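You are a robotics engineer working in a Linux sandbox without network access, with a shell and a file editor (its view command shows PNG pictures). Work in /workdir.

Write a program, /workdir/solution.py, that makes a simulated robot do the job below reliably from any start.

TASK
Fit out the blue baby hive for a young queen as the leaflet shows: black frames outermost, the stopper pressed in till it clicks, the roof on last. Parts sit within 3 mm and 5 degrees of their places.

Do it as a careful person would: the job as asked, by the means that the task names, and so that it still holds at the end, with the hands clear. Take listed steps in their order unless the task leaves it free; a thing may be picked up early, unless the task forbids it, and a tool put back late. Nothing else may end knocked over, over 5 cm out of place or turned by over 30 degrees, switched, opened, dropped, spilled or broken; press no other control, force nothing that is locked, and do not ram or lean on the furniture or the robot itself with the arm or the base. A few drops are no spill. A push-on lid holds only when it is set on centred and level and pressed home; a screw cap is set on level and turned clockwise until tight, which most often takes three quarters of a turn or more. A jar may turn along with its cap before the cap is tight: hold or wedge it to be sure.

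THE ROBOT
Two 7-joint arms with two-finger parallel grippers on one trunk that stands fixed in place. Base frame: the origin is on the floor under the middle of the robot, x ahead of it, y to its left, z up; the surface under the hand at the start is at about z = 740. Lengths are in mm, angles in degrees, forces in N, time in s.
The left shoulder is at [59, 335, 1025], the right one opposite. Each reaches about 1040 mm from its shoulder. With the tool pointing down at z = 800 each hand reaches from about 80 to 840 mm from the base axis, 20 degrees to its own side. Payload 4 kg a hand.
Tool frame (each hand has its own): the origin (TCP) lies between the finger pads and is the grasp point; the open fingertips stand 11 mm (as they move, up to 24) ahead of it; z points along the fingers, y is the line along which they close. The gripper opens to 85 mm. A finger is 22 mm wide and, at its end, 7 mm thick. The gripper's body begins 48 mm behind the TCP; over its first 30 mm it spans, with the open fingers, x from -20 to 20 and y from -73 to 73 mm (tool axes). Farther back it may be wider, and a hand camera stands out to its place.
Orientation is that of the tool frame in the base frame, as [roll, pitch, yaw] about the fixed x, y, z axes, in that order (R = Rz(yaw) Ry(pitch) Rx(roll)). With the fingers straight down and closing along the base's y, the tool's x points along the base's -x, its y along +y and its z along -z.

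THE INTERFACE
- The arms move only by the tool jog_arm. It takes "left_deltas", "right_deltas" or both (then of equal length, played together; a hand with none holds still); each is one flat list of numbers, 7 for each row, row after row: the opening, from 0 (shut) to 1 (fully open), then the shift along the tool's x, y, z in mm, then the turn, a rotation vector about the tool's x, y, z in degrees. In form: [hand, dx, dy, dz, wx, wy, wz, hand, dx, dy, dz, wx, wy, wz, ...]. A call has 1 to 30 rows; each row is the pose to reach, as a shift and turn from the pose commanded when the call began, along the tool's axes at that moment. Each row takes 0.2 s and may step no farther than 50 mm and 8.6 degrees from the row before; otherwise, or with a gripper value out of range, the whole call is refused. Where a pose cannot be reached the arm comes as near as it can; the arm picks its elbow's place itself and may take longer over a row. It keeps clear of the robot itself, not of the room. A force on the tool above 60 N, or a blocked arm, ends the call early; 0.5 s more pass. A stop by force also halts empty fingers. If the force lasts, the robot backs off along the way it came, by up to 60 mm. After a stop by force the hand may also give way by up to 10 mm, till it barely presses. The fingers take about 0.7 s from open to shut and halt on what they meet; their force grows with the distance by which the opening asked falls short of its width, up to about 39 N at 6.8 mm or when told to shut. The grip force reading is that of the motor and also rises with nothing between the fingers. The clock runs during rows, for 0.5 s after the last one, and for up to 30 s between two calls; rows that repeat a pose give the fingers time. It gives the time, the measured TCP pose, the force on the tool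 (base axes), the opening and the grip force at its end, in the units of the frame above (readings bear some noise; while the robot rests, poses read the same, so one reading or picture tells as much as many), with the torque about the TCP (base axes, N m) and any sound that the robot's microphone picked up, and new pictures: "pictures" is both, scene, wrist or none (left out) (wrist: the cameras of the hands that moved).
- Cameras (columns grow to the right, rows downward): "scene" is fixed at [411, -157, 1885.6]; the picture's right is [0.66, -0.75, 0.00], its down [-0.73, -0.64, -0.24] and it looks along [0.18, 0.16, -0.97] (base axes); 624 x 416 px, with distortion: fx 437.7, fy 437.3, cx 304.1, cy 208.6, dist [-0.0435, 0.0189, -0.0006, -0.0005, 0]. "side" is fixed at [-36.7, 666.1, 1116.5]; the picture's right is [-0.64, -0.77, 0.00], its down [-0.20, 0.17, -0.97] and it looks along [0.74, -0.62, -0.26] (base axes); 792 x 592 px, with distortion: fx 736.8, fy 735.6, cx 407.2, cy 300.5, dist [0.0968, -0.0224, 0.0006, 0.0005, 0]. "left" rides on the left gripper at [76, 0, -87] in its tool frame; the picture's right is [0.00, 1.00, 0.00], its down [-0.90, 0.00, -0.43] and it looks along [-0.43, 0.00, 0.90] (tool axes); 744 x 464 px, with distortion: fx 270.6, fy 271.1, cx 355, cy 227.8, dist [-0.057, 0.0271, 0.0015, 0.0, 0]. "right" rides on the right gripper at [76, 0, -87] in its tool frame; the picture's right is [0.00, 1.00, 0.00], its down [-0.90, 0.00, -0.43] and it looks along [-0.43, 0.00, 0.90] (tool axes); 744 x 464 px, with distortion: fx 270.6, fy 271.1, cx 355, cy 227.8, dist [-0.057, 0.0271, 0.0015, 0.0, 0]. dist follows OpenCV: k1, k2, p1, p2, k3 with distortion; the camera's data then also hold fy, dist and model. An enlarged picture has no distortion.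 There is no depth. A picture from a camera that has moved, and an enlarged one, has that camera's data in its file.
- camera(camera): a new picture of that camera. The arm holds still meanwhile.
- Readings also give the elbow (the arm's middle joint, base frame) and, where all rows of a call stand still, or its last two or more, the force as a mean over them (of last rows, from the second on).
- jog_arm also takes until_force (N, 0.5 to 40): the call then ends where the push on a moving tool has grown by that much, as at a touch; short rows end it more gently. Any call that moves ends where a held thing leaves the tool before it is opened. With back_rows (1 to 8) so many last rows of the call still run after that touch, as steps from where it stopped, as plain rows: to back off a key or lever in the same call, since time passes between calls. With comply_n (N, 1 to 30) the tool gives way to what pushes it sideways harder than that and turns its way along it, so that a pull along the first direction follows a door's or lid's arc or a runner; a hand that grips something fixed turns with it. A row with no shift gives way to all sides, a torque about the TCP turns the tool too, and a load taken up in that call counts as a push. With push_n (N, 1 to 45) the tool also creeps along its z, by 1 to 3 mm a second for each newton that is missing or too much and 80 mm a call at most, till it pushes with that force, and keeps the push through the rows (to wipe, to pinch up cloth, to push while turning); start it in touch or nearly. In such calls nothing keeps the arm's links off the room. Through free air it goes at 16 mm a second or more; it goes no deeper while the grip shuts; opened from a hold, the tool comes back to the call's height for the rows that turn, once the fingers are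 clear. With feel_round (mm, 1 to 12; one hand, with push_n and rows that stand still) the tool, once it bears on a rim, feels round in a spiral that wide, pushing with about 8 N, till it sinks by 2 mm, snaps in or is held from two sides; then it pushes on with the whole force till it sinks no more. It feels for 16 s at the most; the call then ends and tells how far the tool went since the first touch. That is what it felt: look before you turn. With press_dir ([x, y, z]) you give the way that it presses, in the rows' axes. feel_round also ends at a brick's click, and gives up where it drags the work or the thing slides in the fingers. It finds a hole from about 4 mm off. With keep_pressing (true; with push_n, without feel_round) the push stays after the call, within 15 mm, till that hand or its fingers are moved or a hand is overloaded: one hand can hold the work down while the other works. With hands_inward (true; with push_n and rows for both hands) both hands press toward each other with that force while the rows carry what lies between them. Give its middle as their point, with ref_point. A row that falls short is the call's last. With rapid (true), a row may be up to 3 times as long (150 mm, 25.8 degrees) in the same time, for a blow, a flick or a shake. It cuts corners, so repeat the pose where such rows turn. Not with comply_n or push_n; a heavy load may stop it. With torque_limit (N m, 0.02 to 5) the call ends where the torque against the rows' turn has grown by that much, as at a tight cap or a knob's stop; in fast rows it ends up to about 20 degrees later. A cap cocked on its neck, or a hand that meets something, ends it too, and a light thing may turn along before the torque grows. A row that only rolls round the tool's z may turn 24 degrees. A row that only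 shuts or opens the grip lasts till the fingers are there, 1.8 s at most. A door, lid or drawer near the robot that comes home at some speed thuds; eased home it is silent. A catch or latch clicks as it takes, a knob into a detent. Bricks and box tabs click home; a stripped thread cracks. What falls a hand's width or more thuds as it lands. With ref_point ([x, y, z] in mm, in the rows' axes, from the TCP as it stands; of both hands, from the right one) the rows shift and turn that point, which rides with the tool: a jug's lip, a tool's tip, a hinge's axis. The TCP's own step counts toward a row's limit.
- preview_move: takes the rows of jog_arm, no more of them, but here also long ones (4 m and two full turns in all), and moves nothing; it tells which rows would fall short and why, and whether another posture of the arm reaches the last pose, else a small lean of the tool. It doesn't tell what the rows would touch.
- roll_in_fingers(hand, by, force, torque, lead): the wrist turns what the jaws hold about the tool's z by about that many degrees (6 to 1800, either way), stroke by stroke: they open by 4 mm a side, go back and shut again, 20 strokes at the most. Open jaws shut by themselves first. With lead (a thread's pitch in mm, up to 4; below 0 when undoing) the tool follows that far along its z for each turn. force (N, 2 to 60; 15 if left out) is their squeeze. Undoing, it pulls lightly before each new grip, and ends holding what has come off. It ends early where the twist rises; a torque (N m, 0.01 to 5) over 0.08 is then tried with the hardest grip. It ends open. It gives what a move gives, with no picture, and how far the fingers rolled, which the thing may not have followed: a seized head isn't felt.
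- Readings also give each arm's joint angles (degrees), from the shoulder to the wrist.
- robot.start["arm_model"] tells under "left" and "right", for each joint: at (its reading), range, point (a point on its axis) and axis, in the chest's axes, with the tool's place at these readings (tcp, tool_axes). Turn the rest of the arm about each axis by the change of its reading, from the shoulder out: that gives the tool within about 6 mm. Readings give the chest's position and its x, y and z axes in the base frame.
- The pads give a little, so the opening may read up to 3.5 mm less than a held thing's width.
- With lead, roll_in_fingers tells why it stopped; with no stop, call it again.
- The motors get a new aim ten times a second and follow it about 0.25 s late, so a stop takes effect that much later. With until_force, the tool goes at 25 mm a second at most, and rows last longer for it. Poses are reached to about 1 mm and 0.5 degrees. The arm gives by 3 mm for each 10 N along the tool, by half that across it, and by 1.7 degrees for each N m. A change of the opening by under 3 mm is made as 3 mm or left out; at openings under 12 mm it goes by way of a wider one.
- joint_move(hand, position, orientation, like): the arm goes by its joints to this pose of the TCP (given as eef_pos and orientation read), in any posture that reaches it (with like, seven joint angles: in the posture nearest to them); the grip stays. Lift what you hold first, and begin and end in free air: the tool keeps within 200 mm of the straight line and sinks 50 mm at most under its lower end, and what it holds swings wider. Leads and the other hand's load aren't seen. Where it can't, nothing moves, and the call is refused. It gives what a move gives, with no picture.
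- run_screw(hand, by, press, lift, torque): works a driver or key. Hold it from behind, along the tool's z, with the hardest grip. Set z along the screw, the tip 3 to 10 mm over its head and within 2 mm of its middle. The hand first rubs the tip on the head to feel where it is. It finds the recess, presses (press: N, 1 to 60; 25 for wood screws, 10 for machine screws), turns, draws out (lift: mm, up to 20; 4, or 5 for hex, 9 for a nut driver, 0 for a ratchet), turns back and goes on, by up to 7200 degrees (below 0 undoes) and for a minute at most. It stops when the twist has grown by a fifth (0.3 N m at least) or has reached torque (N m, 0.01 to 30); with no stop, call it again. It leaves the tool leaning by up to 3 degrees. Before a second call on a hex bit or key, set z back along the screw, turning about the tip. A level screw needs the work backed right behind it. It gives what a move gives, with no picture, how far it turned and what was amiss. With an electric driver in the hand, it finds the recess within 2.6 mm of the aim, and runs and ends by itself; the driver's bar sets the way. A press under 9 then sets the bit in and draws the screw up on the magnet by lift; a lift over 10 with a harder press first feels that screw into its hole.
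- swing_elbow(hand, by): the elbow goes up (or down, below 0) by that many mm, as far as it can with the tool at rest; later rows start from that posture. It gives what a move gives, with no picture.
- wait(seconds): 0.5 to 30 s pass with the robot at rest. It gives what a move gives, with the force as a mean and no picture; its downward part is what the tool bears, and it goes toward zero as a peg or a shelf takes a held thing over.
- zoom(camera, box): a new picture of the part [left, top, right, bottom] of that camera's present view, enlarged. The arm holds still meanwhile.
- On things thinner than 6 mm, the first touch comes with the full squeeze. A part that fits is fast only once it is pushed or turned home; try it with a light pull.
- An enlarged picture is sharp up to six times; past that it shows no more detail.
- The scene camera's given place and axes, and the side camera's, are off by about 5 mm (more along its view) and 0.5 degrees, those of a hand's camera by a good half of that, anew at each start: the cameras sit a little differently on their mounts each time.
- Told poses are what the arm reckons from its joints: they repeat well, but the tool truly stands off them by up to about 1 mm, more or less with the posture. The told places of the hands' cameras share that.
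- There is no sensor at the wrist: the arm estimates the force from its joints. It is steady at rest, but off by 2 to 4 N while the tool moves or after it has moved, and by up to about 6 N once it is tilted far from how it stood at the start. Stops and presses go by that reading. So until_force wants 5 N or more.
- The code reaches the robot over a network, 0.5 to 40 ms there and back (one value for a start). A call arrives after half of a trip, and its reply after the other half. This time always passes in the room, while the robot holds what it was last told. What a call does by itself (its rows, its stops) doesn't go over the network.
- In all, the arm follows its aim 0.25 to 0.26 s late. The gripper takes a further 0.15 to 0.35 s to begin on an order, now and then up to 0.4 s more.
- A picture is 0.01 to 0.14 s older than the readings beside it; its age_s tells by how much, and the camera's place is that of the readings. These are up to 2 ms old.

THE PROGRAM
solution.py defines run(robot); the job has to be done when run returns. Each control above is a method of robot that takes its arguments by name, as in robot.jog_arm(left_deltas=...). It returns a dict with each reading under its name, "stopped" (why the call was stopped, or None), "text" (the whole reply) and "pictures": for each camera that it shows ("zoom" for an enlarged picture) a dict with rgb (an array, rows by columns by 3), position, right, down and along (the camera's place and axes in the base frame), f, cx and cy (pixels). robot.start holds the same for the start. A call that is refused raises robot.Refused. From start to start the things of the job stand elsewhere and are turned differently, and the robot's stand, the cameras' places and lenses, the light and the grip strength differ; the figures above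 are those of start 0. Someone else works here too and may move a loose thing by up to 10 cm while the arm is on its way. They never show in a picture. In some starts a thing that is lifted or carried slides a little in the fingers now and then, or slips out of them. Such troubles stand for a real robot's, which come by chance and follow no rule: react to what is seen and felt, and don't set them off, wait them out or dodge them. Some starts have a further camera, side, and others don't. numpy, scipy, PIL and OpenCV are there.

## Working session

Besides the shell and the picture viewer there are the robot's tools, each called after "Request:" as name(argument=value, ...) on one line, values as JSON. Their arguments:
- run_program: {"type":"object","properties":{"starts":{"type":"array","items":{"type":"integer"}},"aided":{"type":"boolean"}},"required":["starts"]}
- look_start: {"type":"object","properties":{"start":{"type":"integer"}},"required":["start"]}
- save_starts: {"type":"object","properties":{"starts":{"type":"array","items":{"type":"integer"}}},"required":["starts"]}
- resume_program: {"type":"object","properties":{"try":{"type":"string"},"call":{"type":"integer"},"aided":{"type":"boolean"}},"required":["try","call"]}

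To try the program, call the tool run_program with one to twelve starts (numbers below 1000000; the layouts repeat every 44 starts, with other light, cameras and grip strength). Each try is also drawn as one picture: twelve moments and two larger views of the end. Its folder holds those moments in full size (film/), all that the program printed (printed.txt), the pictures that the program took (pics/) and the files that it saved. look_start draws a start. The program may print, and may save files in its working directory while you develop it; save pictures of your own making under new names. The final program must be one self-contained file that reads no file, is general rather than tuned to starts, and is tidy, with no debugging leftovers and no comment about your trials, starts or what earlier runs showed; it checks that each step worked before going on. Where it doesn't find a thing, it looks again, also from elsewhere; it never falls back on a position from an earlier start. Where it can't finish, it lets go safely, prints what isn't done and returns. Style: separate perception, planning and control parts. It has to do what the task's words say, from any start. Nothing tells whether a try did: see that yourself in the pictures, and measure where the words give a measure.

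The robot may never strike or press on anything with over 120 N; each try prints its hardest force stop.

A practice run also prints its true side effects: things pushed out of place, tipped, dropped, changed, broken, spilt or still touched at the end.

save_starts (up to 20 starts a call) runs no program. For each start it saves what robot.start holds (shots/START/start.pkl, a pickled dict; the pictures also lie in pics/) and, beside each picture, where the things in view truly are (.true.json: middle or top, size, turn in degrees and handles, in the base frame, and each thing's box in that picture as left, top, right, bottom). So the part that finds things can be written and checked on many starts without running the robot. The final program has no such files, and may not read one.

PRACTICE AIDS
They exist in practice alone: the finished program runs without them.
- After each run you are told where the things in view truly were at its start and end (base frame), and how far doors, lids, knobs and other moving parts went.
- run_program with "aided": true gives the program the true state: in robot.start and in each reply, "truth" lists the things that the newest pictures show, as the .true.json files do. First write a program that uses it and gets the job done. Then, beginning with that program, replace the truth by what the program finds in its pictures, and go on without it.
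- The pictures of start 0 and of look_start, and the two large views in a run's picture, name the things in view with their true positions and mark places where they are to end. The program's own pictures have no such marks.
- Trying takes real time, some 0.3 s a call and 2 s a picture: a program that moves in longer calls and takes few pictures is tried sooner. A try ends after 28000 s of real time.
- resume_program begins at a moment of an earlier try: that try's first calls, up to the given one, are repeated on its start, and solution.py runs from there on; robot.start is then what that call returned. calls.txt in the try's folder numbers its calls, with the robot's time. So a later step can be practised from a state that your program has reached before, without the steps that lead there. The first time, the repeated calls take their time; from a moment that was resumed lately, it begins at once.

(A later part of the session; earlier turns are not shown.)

```bash
cd /workdir; cat src/h_pick.py; cat dev/build.py dev/trace.py dev/goon.py dev/drop.py dev/x_one.py dev/L.sh
```

```text
SKEWS = [turn("x", roll) @ turn("z", yaw) for roll, yaw in product((0, -15, 15), (0, -18, 18, -36, 36))]


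@dataclass(eq=False)
class Pick:
    """How an arm takes up a part that is turned by a twin.

    The hand may stand askew, for the jaws square the part up. It comes down to the entry
    and leaves by the exit; both are shifts from the grip.
    """
    chain: Chain
    twin: np.ndarray
    grip: Grip
    skew: int = 0
    opening: float = None
    entry: np.ndarray = None
    exit: np.ndarray = None
    cost: float = NO_PICK

    def tool(self, part_pose):
        pinch = shift(z=finger_reach(self.grip.width) - 5)
        return part_pose @ self.twin @ self.grip.tool @ pinch @ SKEWS[self.skew] @ inv(pinch)


class Surroundings:
    """What a hand has to keep clear of round a part; all of it ends below a height."""

    def __init__(self, part, things, table, height):
        self.things = sorted(things, key=lambda thing: np.linalg.norm(thing.middle() - part.middle()))
        self.height = height
        mat = np.clip(lowest(part) - TABLE_Z, 0, BOARD_THICKNESS)
        self.into_table = inv(shift(z=mat) @ table.pose)

    @classmethod
    def within(cls, scene, part):
        return cls(part, scene.others(part), scene.table, scene.skyline([]))

    def _over_table(self, points):
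        inside, _, height = apply(self.into_table, points).T
        return height[inside > -6].min(initial=25.0) + 0.5

    def hits(self, hand):
        """A quick test by the hand's corners alone."""
        corners = hand.points(hand.shape.corners)
        return self._over_table(corners) < 0.3 or any(
            depth_of_points(apply(inv(thing.pose), corners), thing.shape, 0.3) < 0.3 for thing in self.things)

    def room(self, thing, *more):
        points = thing.points(np.r_[thing.shape.corners, thing.shape.edge])
        return min(self._over_table(points), clearance(thing, [*self.things, *more]))

    def passes(self, thing, places, least, *more):
        """Whether a thing keeps more than the least room as it is shifted along straight legs."""
        for start, end in zip(places, places[1:]):
            steps = int(np.ceil(np.linalg.norm(end - start) / 10))
            for place in np.linspace(start, end, steps + 1)[1:]:
                if self.room(thing.at(shift(*(place - places[0])) @ thing.pose), *more) <= least:
                    return False
        return True


def hands_fit(held, grip, room):
    """Whether one hand can come for a grip, and the other then draw back from the held one."""
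    giver, taker = (gripper_at(each.tool, each.approach_opening) for each in (held, grip))
    return held.tool[:3, 2] @ grip.tool[:3, 2] < 0.82 - room / 25 and all(
        clearance(one.at(one.pose @ shift(z=-back)), [other]) > room
        for back in (0, 12, 30) for one, other in ((giver, taker), (taker, giver)))


def meeting_pose(left_tool, right_tool, middle, height):
    """A part's pose before the chest at which both hands reach their tools in it with ease."""
    wanted = [(0.6, -0.7, -0.35), (0.6, 0.7, -0.35), UP]
    given = [left_tool[:3, 2], right_tool[:3, 2], left_tool[:3, 0]]
    rotation = Rotation.align_vectors(wanted, given, weights=(1, 1, 0.02))[0].as_matrix()
    return pose(rotation, (600, 0, height) - rotation @ middle)


class Fetching:
    """Plans how a step's part gets into a hand that can set it in its place.

    The hands pass the part between them if it does not lie so that one of them can take
    it by one of the step's own grips. The first chain is that of the usual hand.
    """

    def __init__(self, step, chains):
        self.step, self.part, self.chains = step, step.part, chains
        self.soft = step.grips[0].soft
        self.failed = []
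        self.passing_costs = {}

    def other(self, chain):
        return self.chains[chain is self.chains[0]]

    def placing_cost(self, chain, grip):
        """How hard it is for an arm to set the part in its place by one of the step's grips."""
        tools = [self.step.target(offset) @ grip.tool for offset in (self.step.gates[0], (0, 0, 0))]
        excess = strain(chain, tools)
        usual = chain is self.chains[0]
        return grip.cost + excess + 12 * (not usual) if excess < (40 if usual else 12) else np.inf

    def free(self, grip):
        """Whether the open hand can come straight along its fingers for a grip."""
        hand = gripper_at(grip.tool, grip.approach_opening)
        return all(clearance(hand.at(grip.tool @ shift(z=-back)), [self.part.at(np.eye(4))]) > 0.8
                   for back in (0, 15, 35))

    def last_pass(self, taker, held, room):
        """The best twin and grip of the step's own by which an arm can take the part over."""
        costs = {grip: self.placing_cost(taker, grip) for grip in self.step.grips}
        options = product(sorted((grip for grip in costs if costs[grip] < np.inf), key=costs.get),
                          self.part.twins())
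        return next((Pick(taker, twin, grip) for grip, twin in options
                     if hands_fit(held, grip.twinned(twin), room)), None)

    def next_pass(self, giver, held, room):
        """How the other arm takes the part over: for good, or to pass it back. None if it can't."""
        taker = self.other(giver)
        last = self.last_pass(taker, held, room)
        if last or min(self.placing_cost(giver, grip) for grip in self.step.grips) == np.inf:
            return last
        options = sorted(any_grips(self.part.shape, self.soft),
                         key=lambda grip: grip.cost + 12 * held.tool[:3, 2] @ grip.tool[:3, 2])
        return next((Pick(taker, np.eye(4), grip) for grip in options[:400] if hands_fit(held, grip, room)
                     and self.free(grip) and self.last_pass(giver, grip, room)), None)

    def passing_cost(self, chain, grip):
        """What it costs to get from a grip to one of the step's own."""
        if (chain, grip) not in self.passing_costs:
            following = self.next_pass(chain, grip, HAND_ROOMS[0])
            self.passing_costs[chain, grip] = 15 * (following.grip not in self.step.grips) if following else np.inf
        return self.passing_costs[chain, grip]

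    def _options(self, own, skews):
        """Picks by the step's own grips or by any others, each with the least that it costs."""
        part, step = self.part, self.step
        twins = part.twins() if own or part.symmetry < 90 else [np.eye(4)]
        grips = step.grips if own else any_grips(part.shape, self.soft)
        for twin, grip, chain in product(twins, grips, self.chains):
            if (part.pose @ twin @ grip.tool)[2, 2] > 0.1:
                continue
            if own:
                base = self.placing_cost(chain, grip) + gap(part.pose @ twin, step.target())[1] / 30
            else:
                base = 40 + grip.cost + 3 * (chain is self.chains[0])
            for skew in skews:
                pick = Pick(chain, twin, grip, skew)
                tool = pick.tool(part.pose)
                if SHORTEST_STRETCH - 30 < chain.stretch(tool) < FULL_STRETCH + 3:
                    lean = 180 - lean_of(tool)
                    awkward = max(0.0, lean - 50) / 2 + (0 if own else lean / 10 + 3 * (tool[0, 0] < 0))
                    askew = lean_of(SKEWS[skew]) + abs(yaw_of(SKEWS[skew])) * 2 / 3
                    yield base + strain(chain, [tool]) + awkward + askew, pick

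    def _route(self, pick, around):
        """Sets a pick's opening, entry and exit; returns what its lack of room costs."""
        grip, part, tool = pick.grip, self.part, pick.tool(self.part.pose)
        shut = gripper_at(tool, grip.width)
        if around.hits(shut) or around.room(shut) < 0.3:
            return np.inf
        low = 180 - lean_of(tool) > EASY_LEAN
        if low and not pick.chain.reaches(tool):
            return np.inf

        def way(things, asides, least, *more):
            for aside in asides:
                corner = shift(*aside) @ tool
                moved = [thing.at(shift(*aside) @ thing.pose) for thing in things]
                places = [each[:3, 3] for each in (tool, corner, raised(pick.chain, corner, moved, around.height))]
                reached = pick.chain.reaches(corner) if low else pick.chain.stretch(corner) < FULL_STRETCH + 3
                if reached and all(around.passes(thing, places, bound, *more) for thing, bound in zip(things, least)):
                    return shift(*aside)
            return None

        def crowding(opening):
            hand = gripper_at(tool, opening)
            room, slack = around.room(hand), clearance(hand, [part]) if pick.skew else (opening - grip.width) / 2
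            return 6 * max(0.0, 3.0 - room) + 3 * max(0.0, 5.0 - slack) if min(room, slack - 1.5) > 0.3 else np.inf

        extras = (14, 8, 22, 32) if pick.skew else (14, 8)
        pick.opening = min((min(grip.width + extra, FULL_OPENING) for extra in extras), key=crowding)
        cost, wide = crowding(pick.opening), gripper_at(tool, pick.opening)
        backwards = [-back * tool[:3, 2] for back in (0, 30, 80)]
        pick.entry = way([wide], backwards, [min(around.room(wide), 1.0) - 0.3], part) if cost < np.inf else None
        if pick.entry is None:
            return np.inf
        sideways = [apply(turn("z", angle), (length, 0, 6)) for length in (15, 45) for angle in range(0, 360, 45)]
        pick.exit = way([part, shut], backwards + sideways, [min(around.room(part), 0.0) - 1.5, 0.0])
        if pick.exit is None:
            pick.exit, cost = pick.entry, cost + 25
        return cost + 8 * sum(np.less(gap(tool, earlier), (12, 25)).all() for earlier in self.failed)

    def pick(self, around):
        """The best way to take up the part, or None."""
        best, least = None, np.inf
        for own, skews in product((True, False), ([0], range(1, len(SKEWS)))):
            if least < 40 * (not own) + 12 * (0 not in skews) + 5:
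                continue
            for cost, pick in sorted(self._options(own, skews), key=lambda option: option[0]):
                if cost >= least - 2:
                    break
                cost += self._route(pick, around)
                if cost < least and not own:
                    cost += self.passing_cost(pick.chain, pick.grip)
                if cost < least:
                    best, least = replace(pick, cost=cost), cost
        return best


def cost_after(fetching, scene, thing, new_pose):
    """What the best pick would cost once a thing, and what rests on it, has been moved."""
    old_pose, thing.pose = thing.pose, new_pose
    scene.follow()
    pick = Fetching(fetching.step, fetching.chains).pick(Surroundings.within(scene, fetching.part))
    thing.pose = old_pose
    scene.follow()
    return pick.cost if pick else NO_PICK


def plan_room(fetching, scene):
    """What a pick costs after the most helpful slide of the hive, and the hive's pose then.

    For a part in or behind the hive, a nearer hive helps even if no pick comes of it at once.
    """
    hive, part = scene.hive, fetching.part
    x, y, _ = apply(inv(hive.pose), part.middle())
    beside = abs(x) - HIVE.high[0] - part.shape.radius
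    options = [(np.inf, None)]
    for goal in hive_moves(scene) if beside < 60 and scene.cover not in scene.seats else ():
        cost, way = cost_after(fetching, scene, hive, goal), (goal - hive.pose)[:3, 3]
        if cost < NO_PICK:
            options.append((cost + 0.05 * np.linalg.norm(way), goal))
        elif beside < 0 and y > HIVE.low[1] and way[0] < -25:
            options.append((cost + way[0] + abs(way[1]) / 5, goal))
    return min(options, key=itemgetter(0))


def needs_edge(fetching):
    """Whether a part lies so flat that no hand could take it up even from a bare table."""
    part = fetching.part
    alone = part.at(shift(*((620, 0, TABLE_Z) - np.r_[part.middle()[:2], lowest(part)])) @ part.pose)
    bare = Surroundings(alone, [], Scene().table, TABLE_Z + RIM_Z)
    return Fetching(replace(fetching.step, part=alone), fetching.chains).pick(bare) is None


def drag_ways(part, around, to_edge):
    """Clear shifts that take a part into the open or part way over the table's edge, the best first."""
    middle, least = part.middle(), min(around.room(part), 0.0) - 1.5
    edges = np.concatenate([thing.points(thing.shape.edge) for thing in around.things])
    walls = cKDTree(edges[edges[:, 2] > lowest(part) + 12, :2])
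    depth = apply(around.into_table, middle)[0]
    depths = np.r_[np.arange(OVERHANG_DEPTH if to_edge else 60, depth + 40, 12), depth]
    ways = np.array([(goal - depth, aside, 0) for goal in depths for aside in range(-150, 151, 15)])
    costs = ((0.9 if to_edge else 0.3) * ways[:, 0] + 0.1 * np.linalg.norm(ways, axis=1)
             - np.minimum(walls.query((middle + ways @ around.into_table[:3, :3])[:, :2])[0], 110))
    for way in ways[np.argsort(costs)] @ around.into_table[:3, :3]:
        if np.linalg.norm(way) > 12 and around.passes(part, [middle, middle + way], least):
            yield way


def pressing_hands(part, around):
    """Shut hands just over a part's level faces, those near its middle first; none where it would tip."""
    shape, above = part.shape, apply(inv(part.pose), part.middle() + 1e4 * UP)
    level = shape.face_normal @ part.pose[2, :3] > 0.75
    spots = part.points(shape.face[level & ~shape.hides(shape.face, above)])
    spots = spots[spots[:, 2] < lowest(part) + 45]
    spots = spots[np.argsort(np.linalg.norm((spots - part.points(shape.face.mean(0)))[:, :2], axis=1))]
    for spot, heading in product(np.r_[spots[:2], spots[4:60:8]], sorted(range(-90, 91, 15), key=abs)):
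        for grip in top_grips(spot, 0, (30, 40, 20, 50, 10, 0), heading):
            hand = gripper_at(shift(z=2) @ grip.tool, 0)
            if not around.hits(hand) and around.room(hand, part) > 0.5:
                yield hand


@dataclass
class Drag:
    """An arm, the pose at which its shut fingers press on a part, and the way they take it."""
    chain: Chain
    tool: np.ndarray
    way: np.ndarray


def plan_drag(fetching, scene):
    """What a pick costs after the most helpful drag of the part, and that drag."""
    part = fetching.part
    around = Surroundings.within(scene, part)
    hands = list(pressing_hands(part, around))

    def drag_along(way):
        for hand, chain in product(hands, fetching.chains):
            tools, start = [hand.pose, shift(*way) @ hand.pose], hand.pose[:3, 3]
            top = raised(chain, hand.pose, [hand], around.height)[:3, 3]
            if (strain(chain, tools) < 8 and not around.hits(hand.at(tools[1]))
                    and all(around.passes(hand, [start, end], 0.5) for end in (start + way, top))):
                return Drag(chain, shift(z=-2) @ hand.pose, way)
        return None

    options = []
    for way in islice(drag_ways(part, around, needs_edge(fetching)), 60):
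        if len(options) < 8 and all(np.linalg.norm(way - drag.way) > 20 for _, drag in options):
            drag = drag_along(way)
            if drag:
                cost = cost_after(fetching, scene, part, shift(*way) @ part.pose)
                options.append((cost + 2 * len(options), drag))
    return min(options, key=itemgetter(0), default=(np.inf, None))
"""python3 dev/build.py [extra.py ...] [RUN:CALL ...] : concatenates src + dev hooks into solution.py; 'final' for no hooks"""
import sys,glob
src=''.join(open(f).read() for f in sorted(glob.glob('/workdir/src/[a-z]_*.py')))
states=[]
if sys.argv[1:]!=['final']:
    for f in ['hooks.py']+sys.argv[1:]:
        if ':' in f:
            run,call=f.split(':'); d=sorted(glob.glob('/workdir/runs/'+run+'*'))[-1]
            states.append('(%s, %s)'%(call,open(f'{d}/state_{call}.txt').read()))
        else: src+='\n\n'+open('/workdir/dev/'+f).read()
if states: src+='\n\nSTATES = ['+',\n'.join(states)+']\n'+open('/workdir/dev/resume.py').read()
open('/workdir/solution.py','w').write(src)
compile(src,'solution.py','exec'); print(len(src.splitlines()),'lines')
def E_(e): return '%.2f/%.2f/%d' % (e.edges, e.colour, e.length)
def wrapm(cls, name, after=None, before=None):
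    f = getattr(cls, name)
    def g(s, *a, **k):
        if before: before(s, *a, **k)
        r = f(s, *a, **k)
        if after: after(r, s, *a, **k)
        return r
    setattr(cls, name, g)
def rel(step): return to_twist(inv(step.target()) @ step.part.pose)
def a_confirm(r, s, views, thing, *a): mark(views); log('confirm', thing.name, r, P(thing.pose), E_(evidence(views[-1:], thing, s.known())))
def a_search(r, s, views, thing, *a): mark(views); log('search', thing.name, r and P(thing.pose), r and E_(evidence(views, thing, s.known())))
def a_track(r, s, views, thing, *a, **k):
    mark(views); log('track', thing.name, r, [E_(evidence([v], thing, s.known())) for v in views], P(thing.pose) if thing is s.hive else '')
wrapm(Scene, 'confirm', a_confirm); wrapm(Scene, 'search', a_search); wrapm(Scene, 'track', a_track)
wrapm(Job, 'sense', lambda r, s, step, *a: log('  sense', step.part.name, rel(step), 'bias', to_twist(inv(s.scene.hive.pose) @ s.worker.partner.bias @ s.scene.hive.pose), 'hold', P(inv(s.worker.hold))))
def relm(step):
    if step.part.pose is None: return None
    m = shift(*step.part.shape.centre); return to_twist(inv(step.target() @ m) @ step.part.pose @ m)
wrapm(Job, 'inspect', lambda r, s, step: (mark([v for _, v in DEV['views'][-3:]]), log('inspect', step.part.name, r, relm(step)), (r and step.within((2.3, 4))) or print('! inspect', r, step.part.name, relm(step))))
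wrapm(Job, 'lower', before=lambda s, step, drop: log('lower', step.part.name, drop))
wrapm(Job, 'press_home', lambda r, s, step: log('pressed', r))
wrapm(Job, 'take_stock', before=lambda s, arm, *a: s.hive_origin is not None and print('! stock again c%d' % DEV['calls'], arm.hand))
wrapm(Job, 'find_hive_again', before=lambda s, arm: print('! hive again c%d' % DEV['calls'], arm.hand))
_trouble = Trouble.__init__
def _note_trouble(s, *a): _trouble(s, *a); print('! c%d' % DEV['calls'], *a)
Trouble.__init__ = _note_trouble
def truth_log(s):
    for t in DEV.get('last_truth') or []: print('   T', t['name'], t['centre'], t['yaw'], t['tilt'])
wrapm(Job, 'calibrate', lambda r, s, arm: log('mount', arm.hand, to_twist(arm.mount), P(s.scene.hive.pose)))
def save_state(s, step=None):
    sc = s.scene; allt = [sc.hive, sc.board, *sc.inner_parts, *sc.top_parts]
    st = dict(poses=[None if t.pose is None else t.pose.tolist() for t in allt], seats=[(allt.index(p), allt.index(b), r.tolist()) for p, (b, r) in sc.seats.items()], done=[s.steps.index(x) for x in s.done], origin=s.hive_origin.tolist(), seen=[(allt.index(t), p.pose.tolist()) for t, p in sc.last_seen.items()], pal={shape_name(k): {str(c): np.concatenate(b)[::2].tolist() for c, b in v.items()} for k, v in sc.palettes.items()}, arms=[(a.mount.tolist(), a.aim.tolist(), a.opening, a.camera.tolist(), a.bias.tolist()) for a in (s.left, s.right)], start={k: v for k, v in DEV['start'].items() if k in ('arm_model',)}, lens={h: {k: (np.asarray(v).tolist()) for k, v in DEV['start']['pictures'][h].items() if k != 'rgb'} for h in ('left', 'right')})
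    open('state_%d.txt' % DEV['calls'], 'w').write(repr(st))
wrapm(Job, 'fit_part', before=lambda s, step: (log('======', step.part.name), save_state(s)))
wrapm(Job, '__init__', lambda r, s, robot: DEV.update(job=s, start=robot.start))
_plan = plan_hive_pose
def plan_hive_pose(scene, *a):
    r = _plan(scene, *a); log('hive plan', P(scene.hive.pose), '->', P(r)); return r
def a_hunt(r, s, views, part, *a):
    for t, e in r[:4]: log('  hunt', part.name, P(t.pose), t.middle(), E_(e))
    if r:
        old = part.pose; part.pose = r[0][0].pose; mark(views); part.pose = old
def b_hunt(s, views, part, low, high, hints=()):
    with open('hunts.pkl', 'ab') as f: pickle.dump(dict(views=[v.n for v in views], name=part.name, shape=shape_name(part.shape), low=low, high=high, hints=list(hints), others=[(t.name, shape_name(t.shape), t.pose.copy()) for t in s.others(part)], pal={str(c): np.concatenate(b) for c, b in s.palettes[part.shape].items()}, truth=[t for t in DEV.get('last_truth') or []]), f)
wrapm(Scene, 'hunt', a_hunt, b_hunt)
def a_locate(r, s, part):
    names = {'black frame': 'foundation frame', 'stopper': 'feed hole stopper', 'roof': 'hive roof'}
    T = [t for c, t in DEV['truth'].get(names.get(part.name, part.name), []) if c >= DEV['calls'] - 8]
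    t = min(T, key=lambda t: np.linalg.norm(t['centre'] - part.middle())) if T else None
    print('! located c%d v%d' % (DEV['calls'], DEV['n']), part.name, part.middle().round(), 'lean %.0f' % lean_of(part.pose), t and ('err %.1f tilt %s' % (np.linalg.norm(t['centre'] - part.middle()), t['tilt'])))
wrapm(Job, 'locate', a_locate, lambda s, part: s.hive_origin is not None and save_state(s))
def G_(s, p): return p and '%s %s w%.1f ax%d cost %.1f skew%d open%.0f' % ('L' if p.chain is DEV['job'].left.chain else 'R', 'own' if p.grip in s.step.grips else 'any', p.grip.width, abs(p.grip.tool[:3, 1]).argmax(), p.grip.cost, p.skew, p.opening)
def a_pick(r, s, around):
    if DEV.get('whatif') or s.step not in DEV['job'].steps: return log('bare plan', bool(r))
    height = around.height
    log('plan', s.part.name, G_(s, r), r and P(r.tool(s.part.pose)), r and (r.entry[:3, 3], r.exit[:3, 3]), 'cpu %.1f' % (time.process_time() - DEV['t1']))
    if not r or r.skew or r.grip not in s.step.grips or r.chain is not s.chains[0]:
        print('! plan', G_(s, r))
        with open('plans.pkl', 'ab') as f: pickle.dump(dict(call=DEV['calls'], n=DEV['n'], step=DEV['job'].steps.index(s.step), things=snapshot(), part=s.part.pose, target=s.step.base.pose, height=height, failed=s.failed, table=DEV['job'].scene.table.pose), f)
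wrapm(Fetching, 'pick', a_pick, lambda *a: DEV.update(t1=time.process_time()))
wrapm(Job, 'meet', lambda r, s, pick: log('meet', r, 'hold moved', to_twist(inv(s.worker.grip.tool) @ inv(s.worker.hold))), lambda s, pick: print('! meet c%d v%d' % (DEV['calls'], DEV['n']), 'w%.1f ax%d' % (pick.grip.width, abs(pick.grip.tool[:3, 1]).argmax())))
wrapm(Scene, 'find_table_edge', lambda r, s, views, spot: log('table', r, P(s.table.pose), E_(evidence(views, s.table, s.known()))))
wrapm(Scene, 'confirm_fallen', lambda r, s, views, part: (mark(views), log('confirm_fallen', part.name, r, P(part.pose))))
wrapm(Job, 'take_up', lambda r, s, arm, part, pick: r or print('! take_up failed c%d' % DEV['calls']))
_plan_drag = plan_drag
def plan_drag(f, scene):
    t = time.process_time(); c, r = _plan_drag(f, scene); print('! drag c%d' % DEV['calls'], '%.0f' % c, r and ('L' if r.chain is DEV['job'].left.chain else 'R', P(r.tool), r.way.round()), '%.0fs' % (time.process_time() - t)); return c, r
_plan_room = plan_room
def plan_room(f, scene):
    t = time.process_time(); c, r = _plan_room(f, scene); print('! room %.0f' % c, r is not None and (r - scene.hive.pose)[:2, 3].round(), '%.0fs' % (time.process_time() - t)); return c, r
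_cost_after = cost_after
def cost_after(*a):
    DEV['whatif'] = True; r = _cost_after(*a); DEV['whatif'] = False; return r
_run = run
def run(robot): dev_run(robot, _run)
_fit_part = Job.fit_part
def fit_part(s, step):
    try:
        _fit_part(s, step)
        if step in DEV.get('dropped', ()): print('! RECOVERED', step.part.name)
    except Trouble as t:
        print('! SKIPPING', step.part.name)
        s.withdraw(); s.robot.camera(camera='scene')
        s.done.append(step)
        if step.part.pose is None: step.part.pose = shift(z=-1000)
        for o in s.open_steps():
            if o.base is step.part: s.done.append(o)
            if o.part.pose is None: s.done.append(o); o.part.pose = shift(z=-1000)
Job.fit_part = lambda s, step: step in s.done or fit_part(s, step)
# practice only: lets chosen parts go in mid-carry, to exercise the recovery
DEV['dropped'] = []; DEV['tail'] = 1500
_place = Job.place
def place(s, step):
    rng = DEV.setdefault('rng', np.random.default_rng(int(abs(s.robot.start['left_eef_pos'][0] * 977 + s.robot.start['right_eef_pos'][1] * 131)) + DROP_SEED))
    if step not in DEV['dropped'] and step not in DEV.setdefault('spared', []):
        if rng.random() < DROP_P.get(step.part.name, DROP_P['*']):
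            DEV['dropped'].append(step); arm = s.worker
            start, over = arm.raised(arm.aim), arm.raised(arm.tool_for(step.target(step.gates[0])))
            path = eased_path(arm.aim, start, 30) + eased_path(start, over, 30)
            k = int(rng.integers(5, len(path) - 1)); path = path[:k + 3][-MOST_ROWS:] if len(path[:k + 3]) > MOST_ROWS and False else path[:k + 3]
            if len(path) > MOST_ROWS: arm._play(path[:-20]); k -= len(path) - 20; path = path[-20:]
            back = inv(arm.aim); wide = min(FULL_OPENING, arm.grip.width + 8)
            rows = [float(v) for i, t in enumerate(path) for v in ((wide if i >= k else arm.opening) / FULL_OPENING, *to_twist(back @ t))]
            reply = s.robot.jog_arm(**{arm.hand + '_deltas': rows}); arm.opening = wide; arm.aim = path[-1]
            arm.readings.update(reply); step.part.pose = arm.pose @ arm.hold; arm.load = None
            raise Slipped('DROP %s at %s' % (step.part.name, step.part.middle().round()))
        DEV['spared'].append(step)
    return _place(s, step)
Job.place = place
DEV['tail'] = 2500
def experiment(s):
    try:
        step = s.open_steps()[0]
        s.fit_part(step); print('! RECOVERED', step.part.name)
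        if not near_origin(s.scene.hive, s.hive_origin): Job.draw_hive_near(s)
    except (Trouble, s.robot.Refused) as t: print('! FAILED', t)
    s.withdraw()
L () 
{ 
    awk -v a=$2 -v b=$3 '{ if (match($0,/c[0-9]+/)) n=substr($0,RSTART+1,RLENGTH-1)+0; if (n>=a && n<=b) print }' runs/$1/log.txt | cut -c1-${4:-210}
}
```

```bash
cd /workdir; cat src/d_vision.py
```

```text
# ======================================================================
# Perception
# ======================================================================

# Ranges of log(red / green), log(blue / green) and brightness.
COLOURS = {
    "blue": ((-1.4, -0.1), (-0.08, 0.8), (15, 255)),
    "green": ((-2.5, -0.25), (-2.0, -0.1), (5, 255)),
    "red": ((0.65, 3.0), (-1.2, 0.4), (30, 255)),
    "orange": ((0.42, 1.1), (-3.0, -0.3), (45, 255)),
    "yellow": ((0.0, 0.4), (-3.0, -0.85), (45, 255)),
    "brown": ((0.3, 1.2), (-1.4, -0.05), (20, 220)),
    "wood": ((0.08, 0.55), (-1.5, -0.25), (45, 255)),
    "cream": ((-0.1, 0.2), (-0.6, 0.04), (60, 255)),
    "white": ((-0.16, 0.18), (-0.28, 0.12), (70, 255)),
    "grey": ((-0.14, 0.16), (-0.16, 0.16), (55, 255)),
    "black": ((-0.45, 0.65), (-0.7, 0.55), (0, 100)),
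}
COLOUR_TABLE = (96, 58, 11)

# How far a pose may be off, along and about the thing's x, y and z.
STANDING = (4.0, 4.0, 1.0, 1.5, 1.5, 4.0)
ROUGHLY = (4.0, 4.0, 4.0, 1.0, 1.0, 4.0)
SETTLED = (2.0, 2.0, 2.5, 1.5, 1.5, 2.0)
SEATED = (1.0, 1.0, 0.3, 0.7, 0.7, 1.5)
NUDGED = (1.5, 1.5, 0.5, 0.15, 0.15, 0.7)
SHOVED = (8.0, 8.0, 0.5, 0.15, 0.15, 4.0)
FALLEN = (2.5, 2.5, 2.5, 4.0, 4.0, 4.0)
TABLE_EDGE = (8.0, 0.1, 0.1, 0.01, 0.01, 2.5)
VIEW_SLACK = (0.8, 0.8, 0.8, 0.3, 0.3, 0.3)


def colour_match(rgb, colour):
    """How well pixels fit a named colour, from 0 to 1."""
    logs = np.log(np.asarray(rgb, np.float32) + 8)
    values = (logs[..., 0] - logs[..., 1], logs[..., 2] - logs[..., 1], rgb.max(-1))
    miss = sum((np.maximum(np.maximum(low - value, value - high), 0) / scale) ** 2
               for value, (low, high), scale in zip(values, COLOURS[colour], (0.07, 0.1, 25)))
    return np.exp(-miss)


def camera_pose(picture):
    axes = np.c_[picture["right"], picture["down"], picture["along"]]
    return pose(nearest_rotation(axes), picture["position"])


class View:
    """An undistorted picture, its camera's pose, and the grippers as they stood."""

    def __init__(self, picture, correction, grippers):
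        self.image = picture["rgb"].astype(np.float32)
        self.size = np.array(self.image.shape[1::-1])
        self.told = camera_pose(picture)
        self.pose = self.told @ correction
        self.focal = picture["f"]
        self.principal = np.array([picture["cx"], picture["cy"]])
        self.grippers = grippers

    @property
    def eye(self):
        return self.pose[:3, 3]

    def pixels(self, local):
        return local[..., :2] / np.maximum(local[..., 2:], 1.0) * self.focal + self.principal

    def project(self, points):
        return self.pixels(apply(inv(self.pose), points))

    def sample(self, pixels):
        return cv2.remap(self.image, pixels.astype(np.float32), None, cv2.INTER_LINEAR,
                         borderMode=cv2.BORDER_REPLICATE)

    def sees(self, points, things):
        """Which points lie in the picture with none of the things before them."""
        local = apply(inv(self.pose), points)
        pixels = self.pixels(local)
        seen = (local[:, 2] > 20) & (pixels > 4).all(1) & (pixels < self.size - 5).all(1)
        for thing in list(things) + self.grippers:
            index, back = np.flatnonzero(seen), inv(thing.pose)
            skin = -1.0 if thing in self.grippers else 0.15
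            seen[index] = ~thing.shape.hides(apply(back, points[index]), apply(back, self.eye), skin)
        return seen


class Outline:
    """The edges of one thing that one view should show."""

    def __init__(self, view, thing, others, most=700):
        self.view, self.thing = view, thing
        shape = thing.shape
        rays = unit(apply(inv(thing.pose), view.eye) - shape.edge)
        first, second = (rays * shape.first).sum(1), (rays * shape.second).sum(1)
        border = (first * second < 0) & ~shape.concave
        crease = (np.minimum(first, second) > 0.08) & shape.sharp & ~shape.concave
        across = abs((rays * shape.tangent).sum(1)) < 0.97
        index = np.flatnonzero((border | crease | shape.concave) & across)
        blockers = [thing] + [other for other in others if other is not thing]
        index = index[view.sees(thing.points(shape.edge[index]), blockers)]
        self.length = len(index) * shape.spacing
        if len(index) > most:
            index = index[np.linspace(0, len(index) - 1, most).astype(int)]
        self.points, self.tangents = shape.edge[index], shape.tangent[index]
        self.outward = unit(shape.first + shape.second)[index]
        self.colours = np.where(border[index], shape.edge_colour[index], "")
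        bevel = (shape.first * shape.second).sum(1) > 0.5
        weights = np.where(shape.concave | bevel, 0.25, 0.6)
        self.weights = np.where(border | shape.drawn, 1.0, weights)[index]

    def linearise(self):
        """Projects the points; finds how they move along their normals in the picture."""
        view = self.view
        to_camera = inv(view.pose) @ self.thing.pose
        local = apply(to_camera, self.points)
        self.pixels = view.pixels(local)
        along = unit(view.pixels(apply(to_camera, self.points + 0.1 * self.tangents)) - self.pixels)
        normals = along[:, ::-1] * (-1, 1)
        outward = view.pixels(apply(to_camera, self.points + 0.1 * self.outward)) - self.pixels
        self.normals = normals * np.where((normals * outward).sum(1) < 0, -1, 1)[:, None]
        depth = local[:, 2:]
        slope = np.c_[self.normals, -(self.normals * local[:, :2]).sum(1, keepdims=True) / depth]
        slope *= view.focal / depth
        own = slope @ to_camera[:3, :3]
        arms = self.points - self.thing.shape.centre
        self.jacobian = np.c_[own, np.radians(np.cross(arms, own))]
        self.scale = view.focal / np.median(depth)

    def scan(self, reach):
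        """Strength and exact offset of the picture's edges within reach pixels of each point."""
        offsets = np.arange(-reach - 4, reach + 5.0)
        line = self.pixels[:, None] + offsets[:, None] * self.normals[:, None]
        along = self.normals[:, None, ::-1] * (-1, 1)
        profile = sum(self.view.sample(line + step * along) for step in (-2.4, -1.2, 0, 1.2, 2.4)) / 5
        slope = np.linalg.norm(profile[:, 4:-2] - profile[:, 2:-4], axis=2)
        before, here, after = slope[:, :-2], slope[:, 1:-1], slope[:, 2:]
        contrast = here / (profile[:, 4:-4].mean(2) + 45)
        strength = np.where((here >= before) & (here > after), contrast ** 2 / (contrast ** 2 + 0.008), 0)
        for colour in set(self.colours) - {""}:
            rows = self.colours == colour
            strength[rows] *= 0.35 + 0.65 * colour_match(profile[rows, 1:-7], colour)
        exact = 0.5 * (before - after) / np.minimum(before - 2 * here + after, -1e-6)
        return strength, offsets[4:-4] + np.clip(exact, -0.5, 0.5)

    def nearest(self, millimetres):
        """Strength and offset of the most likely edge near each point, and the reach used."""
        reach = max(2, round(millimetres * self.scale))
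        strength, offsets = self.scan(reach)
        best = (strength * np.exp(-(offsets / reach) ** 2)).argmax(1)
        rows = np.arange(len(best))
        return strength[rows, best], offsets[rows, best], reach


def outlines(views, thing, others, most=700):
    found = [Outline(view, thing, others, most) for view in views]
    return [outline for outline in found if len(outline.points) >= 4]


def nudge(thing, twist):
    """Shifts a thing along its own axes and turns it about its middle."""
    middle = shift(*thing.shape.centre)
    thing.pose = thing.pose @ middle @ from_twist(twist) @ inv(middle)


def snap(views, thing, others, spread, crowd=1500):
    """Moves a thing, by up to about twice the spread, to where its edges fit best."""
    spread = np.asarray(spread, float)
    parts = outlines(views, thing, others, most=220)
    if not parts:
        return
    scans = []
    for part in parts:
        part.linearise()
        reach = int(np.clip(2.2 * np.linalg.norm(part.jacobian * spread, axis=1).max(), 4, 110))
        scans.append((part.scan(reach)[0].astype(np.float32), reach))
    total = sum(part.weights.sum() for part in parts)
    random = np.random.default_rng(1)
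    tries = random.normal(size=(crowd, 6))
    tries[0] = 0
    extent = max(spread[:3].max(), np.radians(spread[3:].max()) * thing.shape.radius * 0.6)
    for share in (0.3, 0.2, 0.13, 0.08, 0.05):
        score = -0.006 * (tries ** 2).sum(1)
        for part, (strength, reach) in zip(parts, scans):
            blur = max(0.8, share * extent * part.scale)
            table = cv2.dilate(strength, np.ones((1, 2 * round(blur * 0.7) + 1), np.uint8))
            table = cv2.GaussianBlur(table, (2 * round(2 * blur) + 1, 1), 0.7 * blur)
            table = np.pad(table, ((0, 0), (1, 1)))
            columns = np.rint((tries * spread) @ part.jacobian.T).astype(int) + reach + 1
            score += table[np.arange(len(table)), np.clip(columns, 0, 2 * reach + 2)] @ part.weights / total
        best = tries[np.argsort(-score)[:crowd // 30]]
        tries = np.repeat(best, 30, axis=0) + share * random.normal(size=(30 * len(best), 6))
        tries[::30] = best
    nudge(thing, best[0] * spread)


def refine(views, thing, others, spread):
    """Least squares fit of a thing to the edges close to its own."""
    parts = outlines(views, thing, others)
    prior, moved = 1 / np.square(spread), np.zeros(6)
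    for millimetres in (1.5, 1.2, 1.0, 0.8, 0.8):
        normal, gradient = np.diag(prior), -prior * moved
        for part in parts:
            part.linearise()
            strength, offsets, reach = part.nearest(millimetres)
            weights = 0.6 * part.weights * strength / (1 + (offsets / max(0.7, reach / 3.5)) ** 2) ** 2
            normal += part.jacobian.T @ (part.jacobian * weights[:, None])
            gradient += part.jacobian.T @ (weights * offsets)
        step = np.linalg.solve(normal, gradient)
        moved += step
        nudge(thing, step)


@dataclass
class Evidence:
    """How well a thing's pose is borne out: by edges, by colour, and by how many mm of edge."""
    edges: float
    colour: float
    length: float

    @property
    def score(self):
        return self.edges * (0.25 + 0.75 * self.colour) * min(1.0, self.length / 60)

    @property
    def identifies(self):
        """Whether it tells the thing from others of its shape."""
        return self.edges > 0.42 and self.colour > 0.5 and self.length > 30

    @property
    def confirms(self):
        """Whether it is enough for a thing that is known to be there."""
        return self.identifies or self.edges > 0.62 and self.colour > 0.2 and self.length > 60

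    @property
    def proves(self):
        """Whether it is enough for a thing that was free to take any pose."""
        return self.confirms and self.edges > 0.55


def face_colours(views, thing, others):
    """The pixels that show a thing's faces, with each face's colour and how squarely it is seen."""
    shape = thing.shape
    points, colours = thing.points(shape.face), shape.face_colour
    for view in views:
        seen = view.sees(points, [thing] + [other for other in others if other is not thing])
        facing = abs((unit(apply(inv(thing.pose), view.eye) - shape.face) * shape.face_normal).sum(1))
        for colour in set(colours[seen]):
            rows = seen & (colours == colour)
            yield colour, view.sample(view.project(points[rows])[None])[0], facing[rows]


def evidence(views, thing, others):
    parts = outlines(views, thing, others)
    found = total = 0.0
    for part in parts:
        part.linearise()
        strength, offsets, _ = part.nearest(1.0)
        found += part.weights @ (strength * (abs(offsets) < max(1.1, 0.55 * part.scale)))
        total += part.weights.sum()
    matched, area = np.sum([(1e-6, 1e-6)] + [
        (colour_match(rgb, colour) @ facing, facing.sum())
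        for colour, rgb, facing in face_colours(views, thing, others) if colour], axis=0)
    return Evidence(found / max(total, 1e-9), matched / area, sum(part.length for part in parts))


def fit(views, thing, others, *spreads):
    """Fits one thing at its present pose and within each spread round it; keeps the best."""
    start, trials = thing.pose, []
    for spread in (None, *spreads):
        thing.pose = start
        if spread is not None:
            snap(views, thing, others, spread)
            snap(views, thing, others, np.minimum(spread, (1.5, 1.5, 1.5, 2, 2, 2)))
        refine(views, thing, others, spreads[0] if spread is None else spread)
        trials.append((evidence(views, thing, others), thing.pose))
    proof, thing.pose = max(trials, key=lambda trial: trial[0].score)
    return proof


def fit_loosely(views, thing, others):
    """Fits a fallen thing to views from many postures, which disagree by a millimetre or so."""
    fit(views, thing, others, FALLEN)
    proofs = []
    for view in views:
        shifted = thing.at(thing.pose)
        snap([view], shifted, others, VIEW_SLACK, crowd=150)
        refine([view], shifted, others, VIEW_SLACK)
        proofs.append(astuple(evidence([view], shifted, others)))
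    edges, colours, lengths = np.transpose(proofs)
    shares = lengths / max(lengths.sum(), 1e-9)
    return Evidence(edges @ shares, colours @ shares, lengths.sum())


def edge_directions(image):
    """Cosine and sine of twice the direction across a picture's edges; zero where it is flat."""
    level = image.mean(2, keepdims=True) + 45
    dx, dy = (cv2.Sobel(image, cv2.CV_32F, *order) / level / 4 for order in ((1, 0), (0, 1)))
    xx, yy, xy = (dx * dx).sum(2), (dy * dy).sum(2), (dx * dy).sum(2)
    return [part / (xx + yy + 0.02) for part in (xx - yy, 2 * xy)]


class PlanView:
    """A view redrawn as seen from straight above, true at one height."""

    STEP = 2.0

    def __init__(self, view, height, region):
        (x0, x1), (y0, y1) = region
        xs, ys = np.arange(x0, x1, self.STEP), np.arange(y0, y1, self.STEP)
        self.grid = np.stack([*np.meshgrid(xs, ys), np.full((len(ys), len(xs)), height)], -1)
        coarse = self.grid[::4, ::4]
        seen = view.sees(coarse.reshape(-1, 3), []).reshape(coarse.shape[:2]).astype(np.float32)
        self.seen = cv2.resize(seen, (len(xs), len(ys)))
        self.image = view.sample(view.project(self.grid))
        self.edges = [self.seen * part for part in edge_directions(self.image)]

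    def correlate(self, image, points, weights):
        cells = np.rint(points[:, :2] / self.STEP).astype(int)
        half = abs(cells).max() + 1
        kernel = np.zeros((2 * half + 1, 2 * half + 1), np.float32)
        np.add.at(kernel, (cells[:, 1] + half, cells[:, 0] + half), weights)
        return cv2.filter2D(image, -1, kernel / len(points), borderType=cv2.BORDER_CONSTANT)


def top_pattern(shape, rest):
    """Edges and face points at the height that shows most of a resting shape from above."""
    eye = apply(inv(rest), UP * 1e4)
    edge, tangent = apply(rest, shape.edge), shape.tangent @ rest[:3, :3].T
    shown = ~shape.hides(shape.edge, eye, -0.0) | ~shape.hides(apply(inv(rest), edge + UP), eye)
    shown &= shape.sharp & (abs(tangent[:, 2]) < 0.6)
    heights = edge[shown, 2]
    height = max(heights, key=lambda z: (abs(heights - z) < 2).sum() + z / 2)
    shown &= abs(edge[:, 2] - height) < 4
    low, high = edge[shown].min(0), edge[shown].max(0)
    cells = np.random.default_rng(2).uniform(low, high, (1500, 3))
    cells[:, 2] = height - 1
    local = apply(inv(rest), cells)
    inside = (shape.distance(local) < 0) & (shape.distance(apply(inv(rest), cells + 6 * UP)) > 0)
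    colours = list(shape.edge_colour[shown])
    return height, edge[shown], tangent[shown], cells[inside], max(set(colours), key=colours.count)


def candidates(view, shape, rest, region, yaw_range, count):
    """Likely poses of a shape that rests as given, shifted and turned within a region."""
    height, edge, tangent, face, colour = top_pattern(shape, rest)
    plan = PlanView(view, height, region)
    coloured = (colour_match(plan.image, colour) * plan.seen).astype(np.float32)
    edges = [cv2.GaussianBlur(part, (0, 0), 0.9) for part in plan.edges]
    span = np.linalg.norm(edge[:, :2], axis=1).max()
    best, best_yaw = np.zeros(plan.seen.shape), np.zeros(plan.seen.shape)
    for yaw in np.arange(0, yaw_range, min(12.0, np.degrees(4.0 / span))):
        points = apply(turn("z", yaw), edge)
        doubled = 2 * (np.arctan2(tangent[:, 1], tangent[:, 0]) + np.radians(yaw + 90))
        score = (plan.correlate(edges[0], points, np.cos(doubled))
                 + plan.correlate(edges[1], points, np.sin(doubled)))
        score = np.maximum(score + 0.1, 0) * (0.1 + plan.correlate(coloured, apply(turn("z", yaw), face), 1))
        best_yaw[score > best] = yaw
        best = np.maximum(best, score)
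    poses = []
    for _ in range(count):
        row, column = np.unravel_index(best.argmax(), best.shape)
        poses.append(upright(*plan.grid[row, column, :2], 0, best_yaw[row, column]) @ rest)
        best[max(row - 4, 0):row + 5, max(column - 4, 0):column + 5] = 0
    return poses


def best_match(views, thing, guesses, others, spread):
    """The pose near one of the guesses that the views bear out best, or None."""
    trials = [thing.at(guess) for guess in guesses]
    others = [other for other in others if other is not thing]
    scored = [(fit(views, trial, others, spread), trial) for trial in trials]
    for proof, trial in sorted(scored, key=lambda pair: -pair[0].score):
        if proof.identifies and not overlaps(trial, others):
            return trial.pose
    return None


def mount_error(sightings, hive):
    """How a hand camera sits off its told place, from the hive as seen in several views.

    A sighting is the camera's told pose and the hive's pose in that camera. Also sets the hive.
    """
    middle, start = shift(*hive.shape.centre), hive.pose

    def hive_pose(values):
        level = upright(*start[:2, 3], TABLE_Z, yaw_of(start))
        return level @ from_twist(values[6:])

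    def residuals(values):
        back = inv(hive_pose(values) @ middle)
        misses = [to_twist(back @ told @ from_twist(values[:6]) @ seen @ middle)
                  / (0.6, 0.6, 0.6, 0.2, 0.2, 0.2) for told, seen in sightings]
        return np.r_[np.ravel(misses), values / (2.5, 2.5, 3.5, 0.3, 0.3, 0.3, 50, 50, 0.7, 0.1, 0.1, 20)]

    values = least_squares(residuals, np.zeros(12), loss="soft_l1").x
    hive.pose = hive_pose(values)
    return from_twist(values[:6])
```

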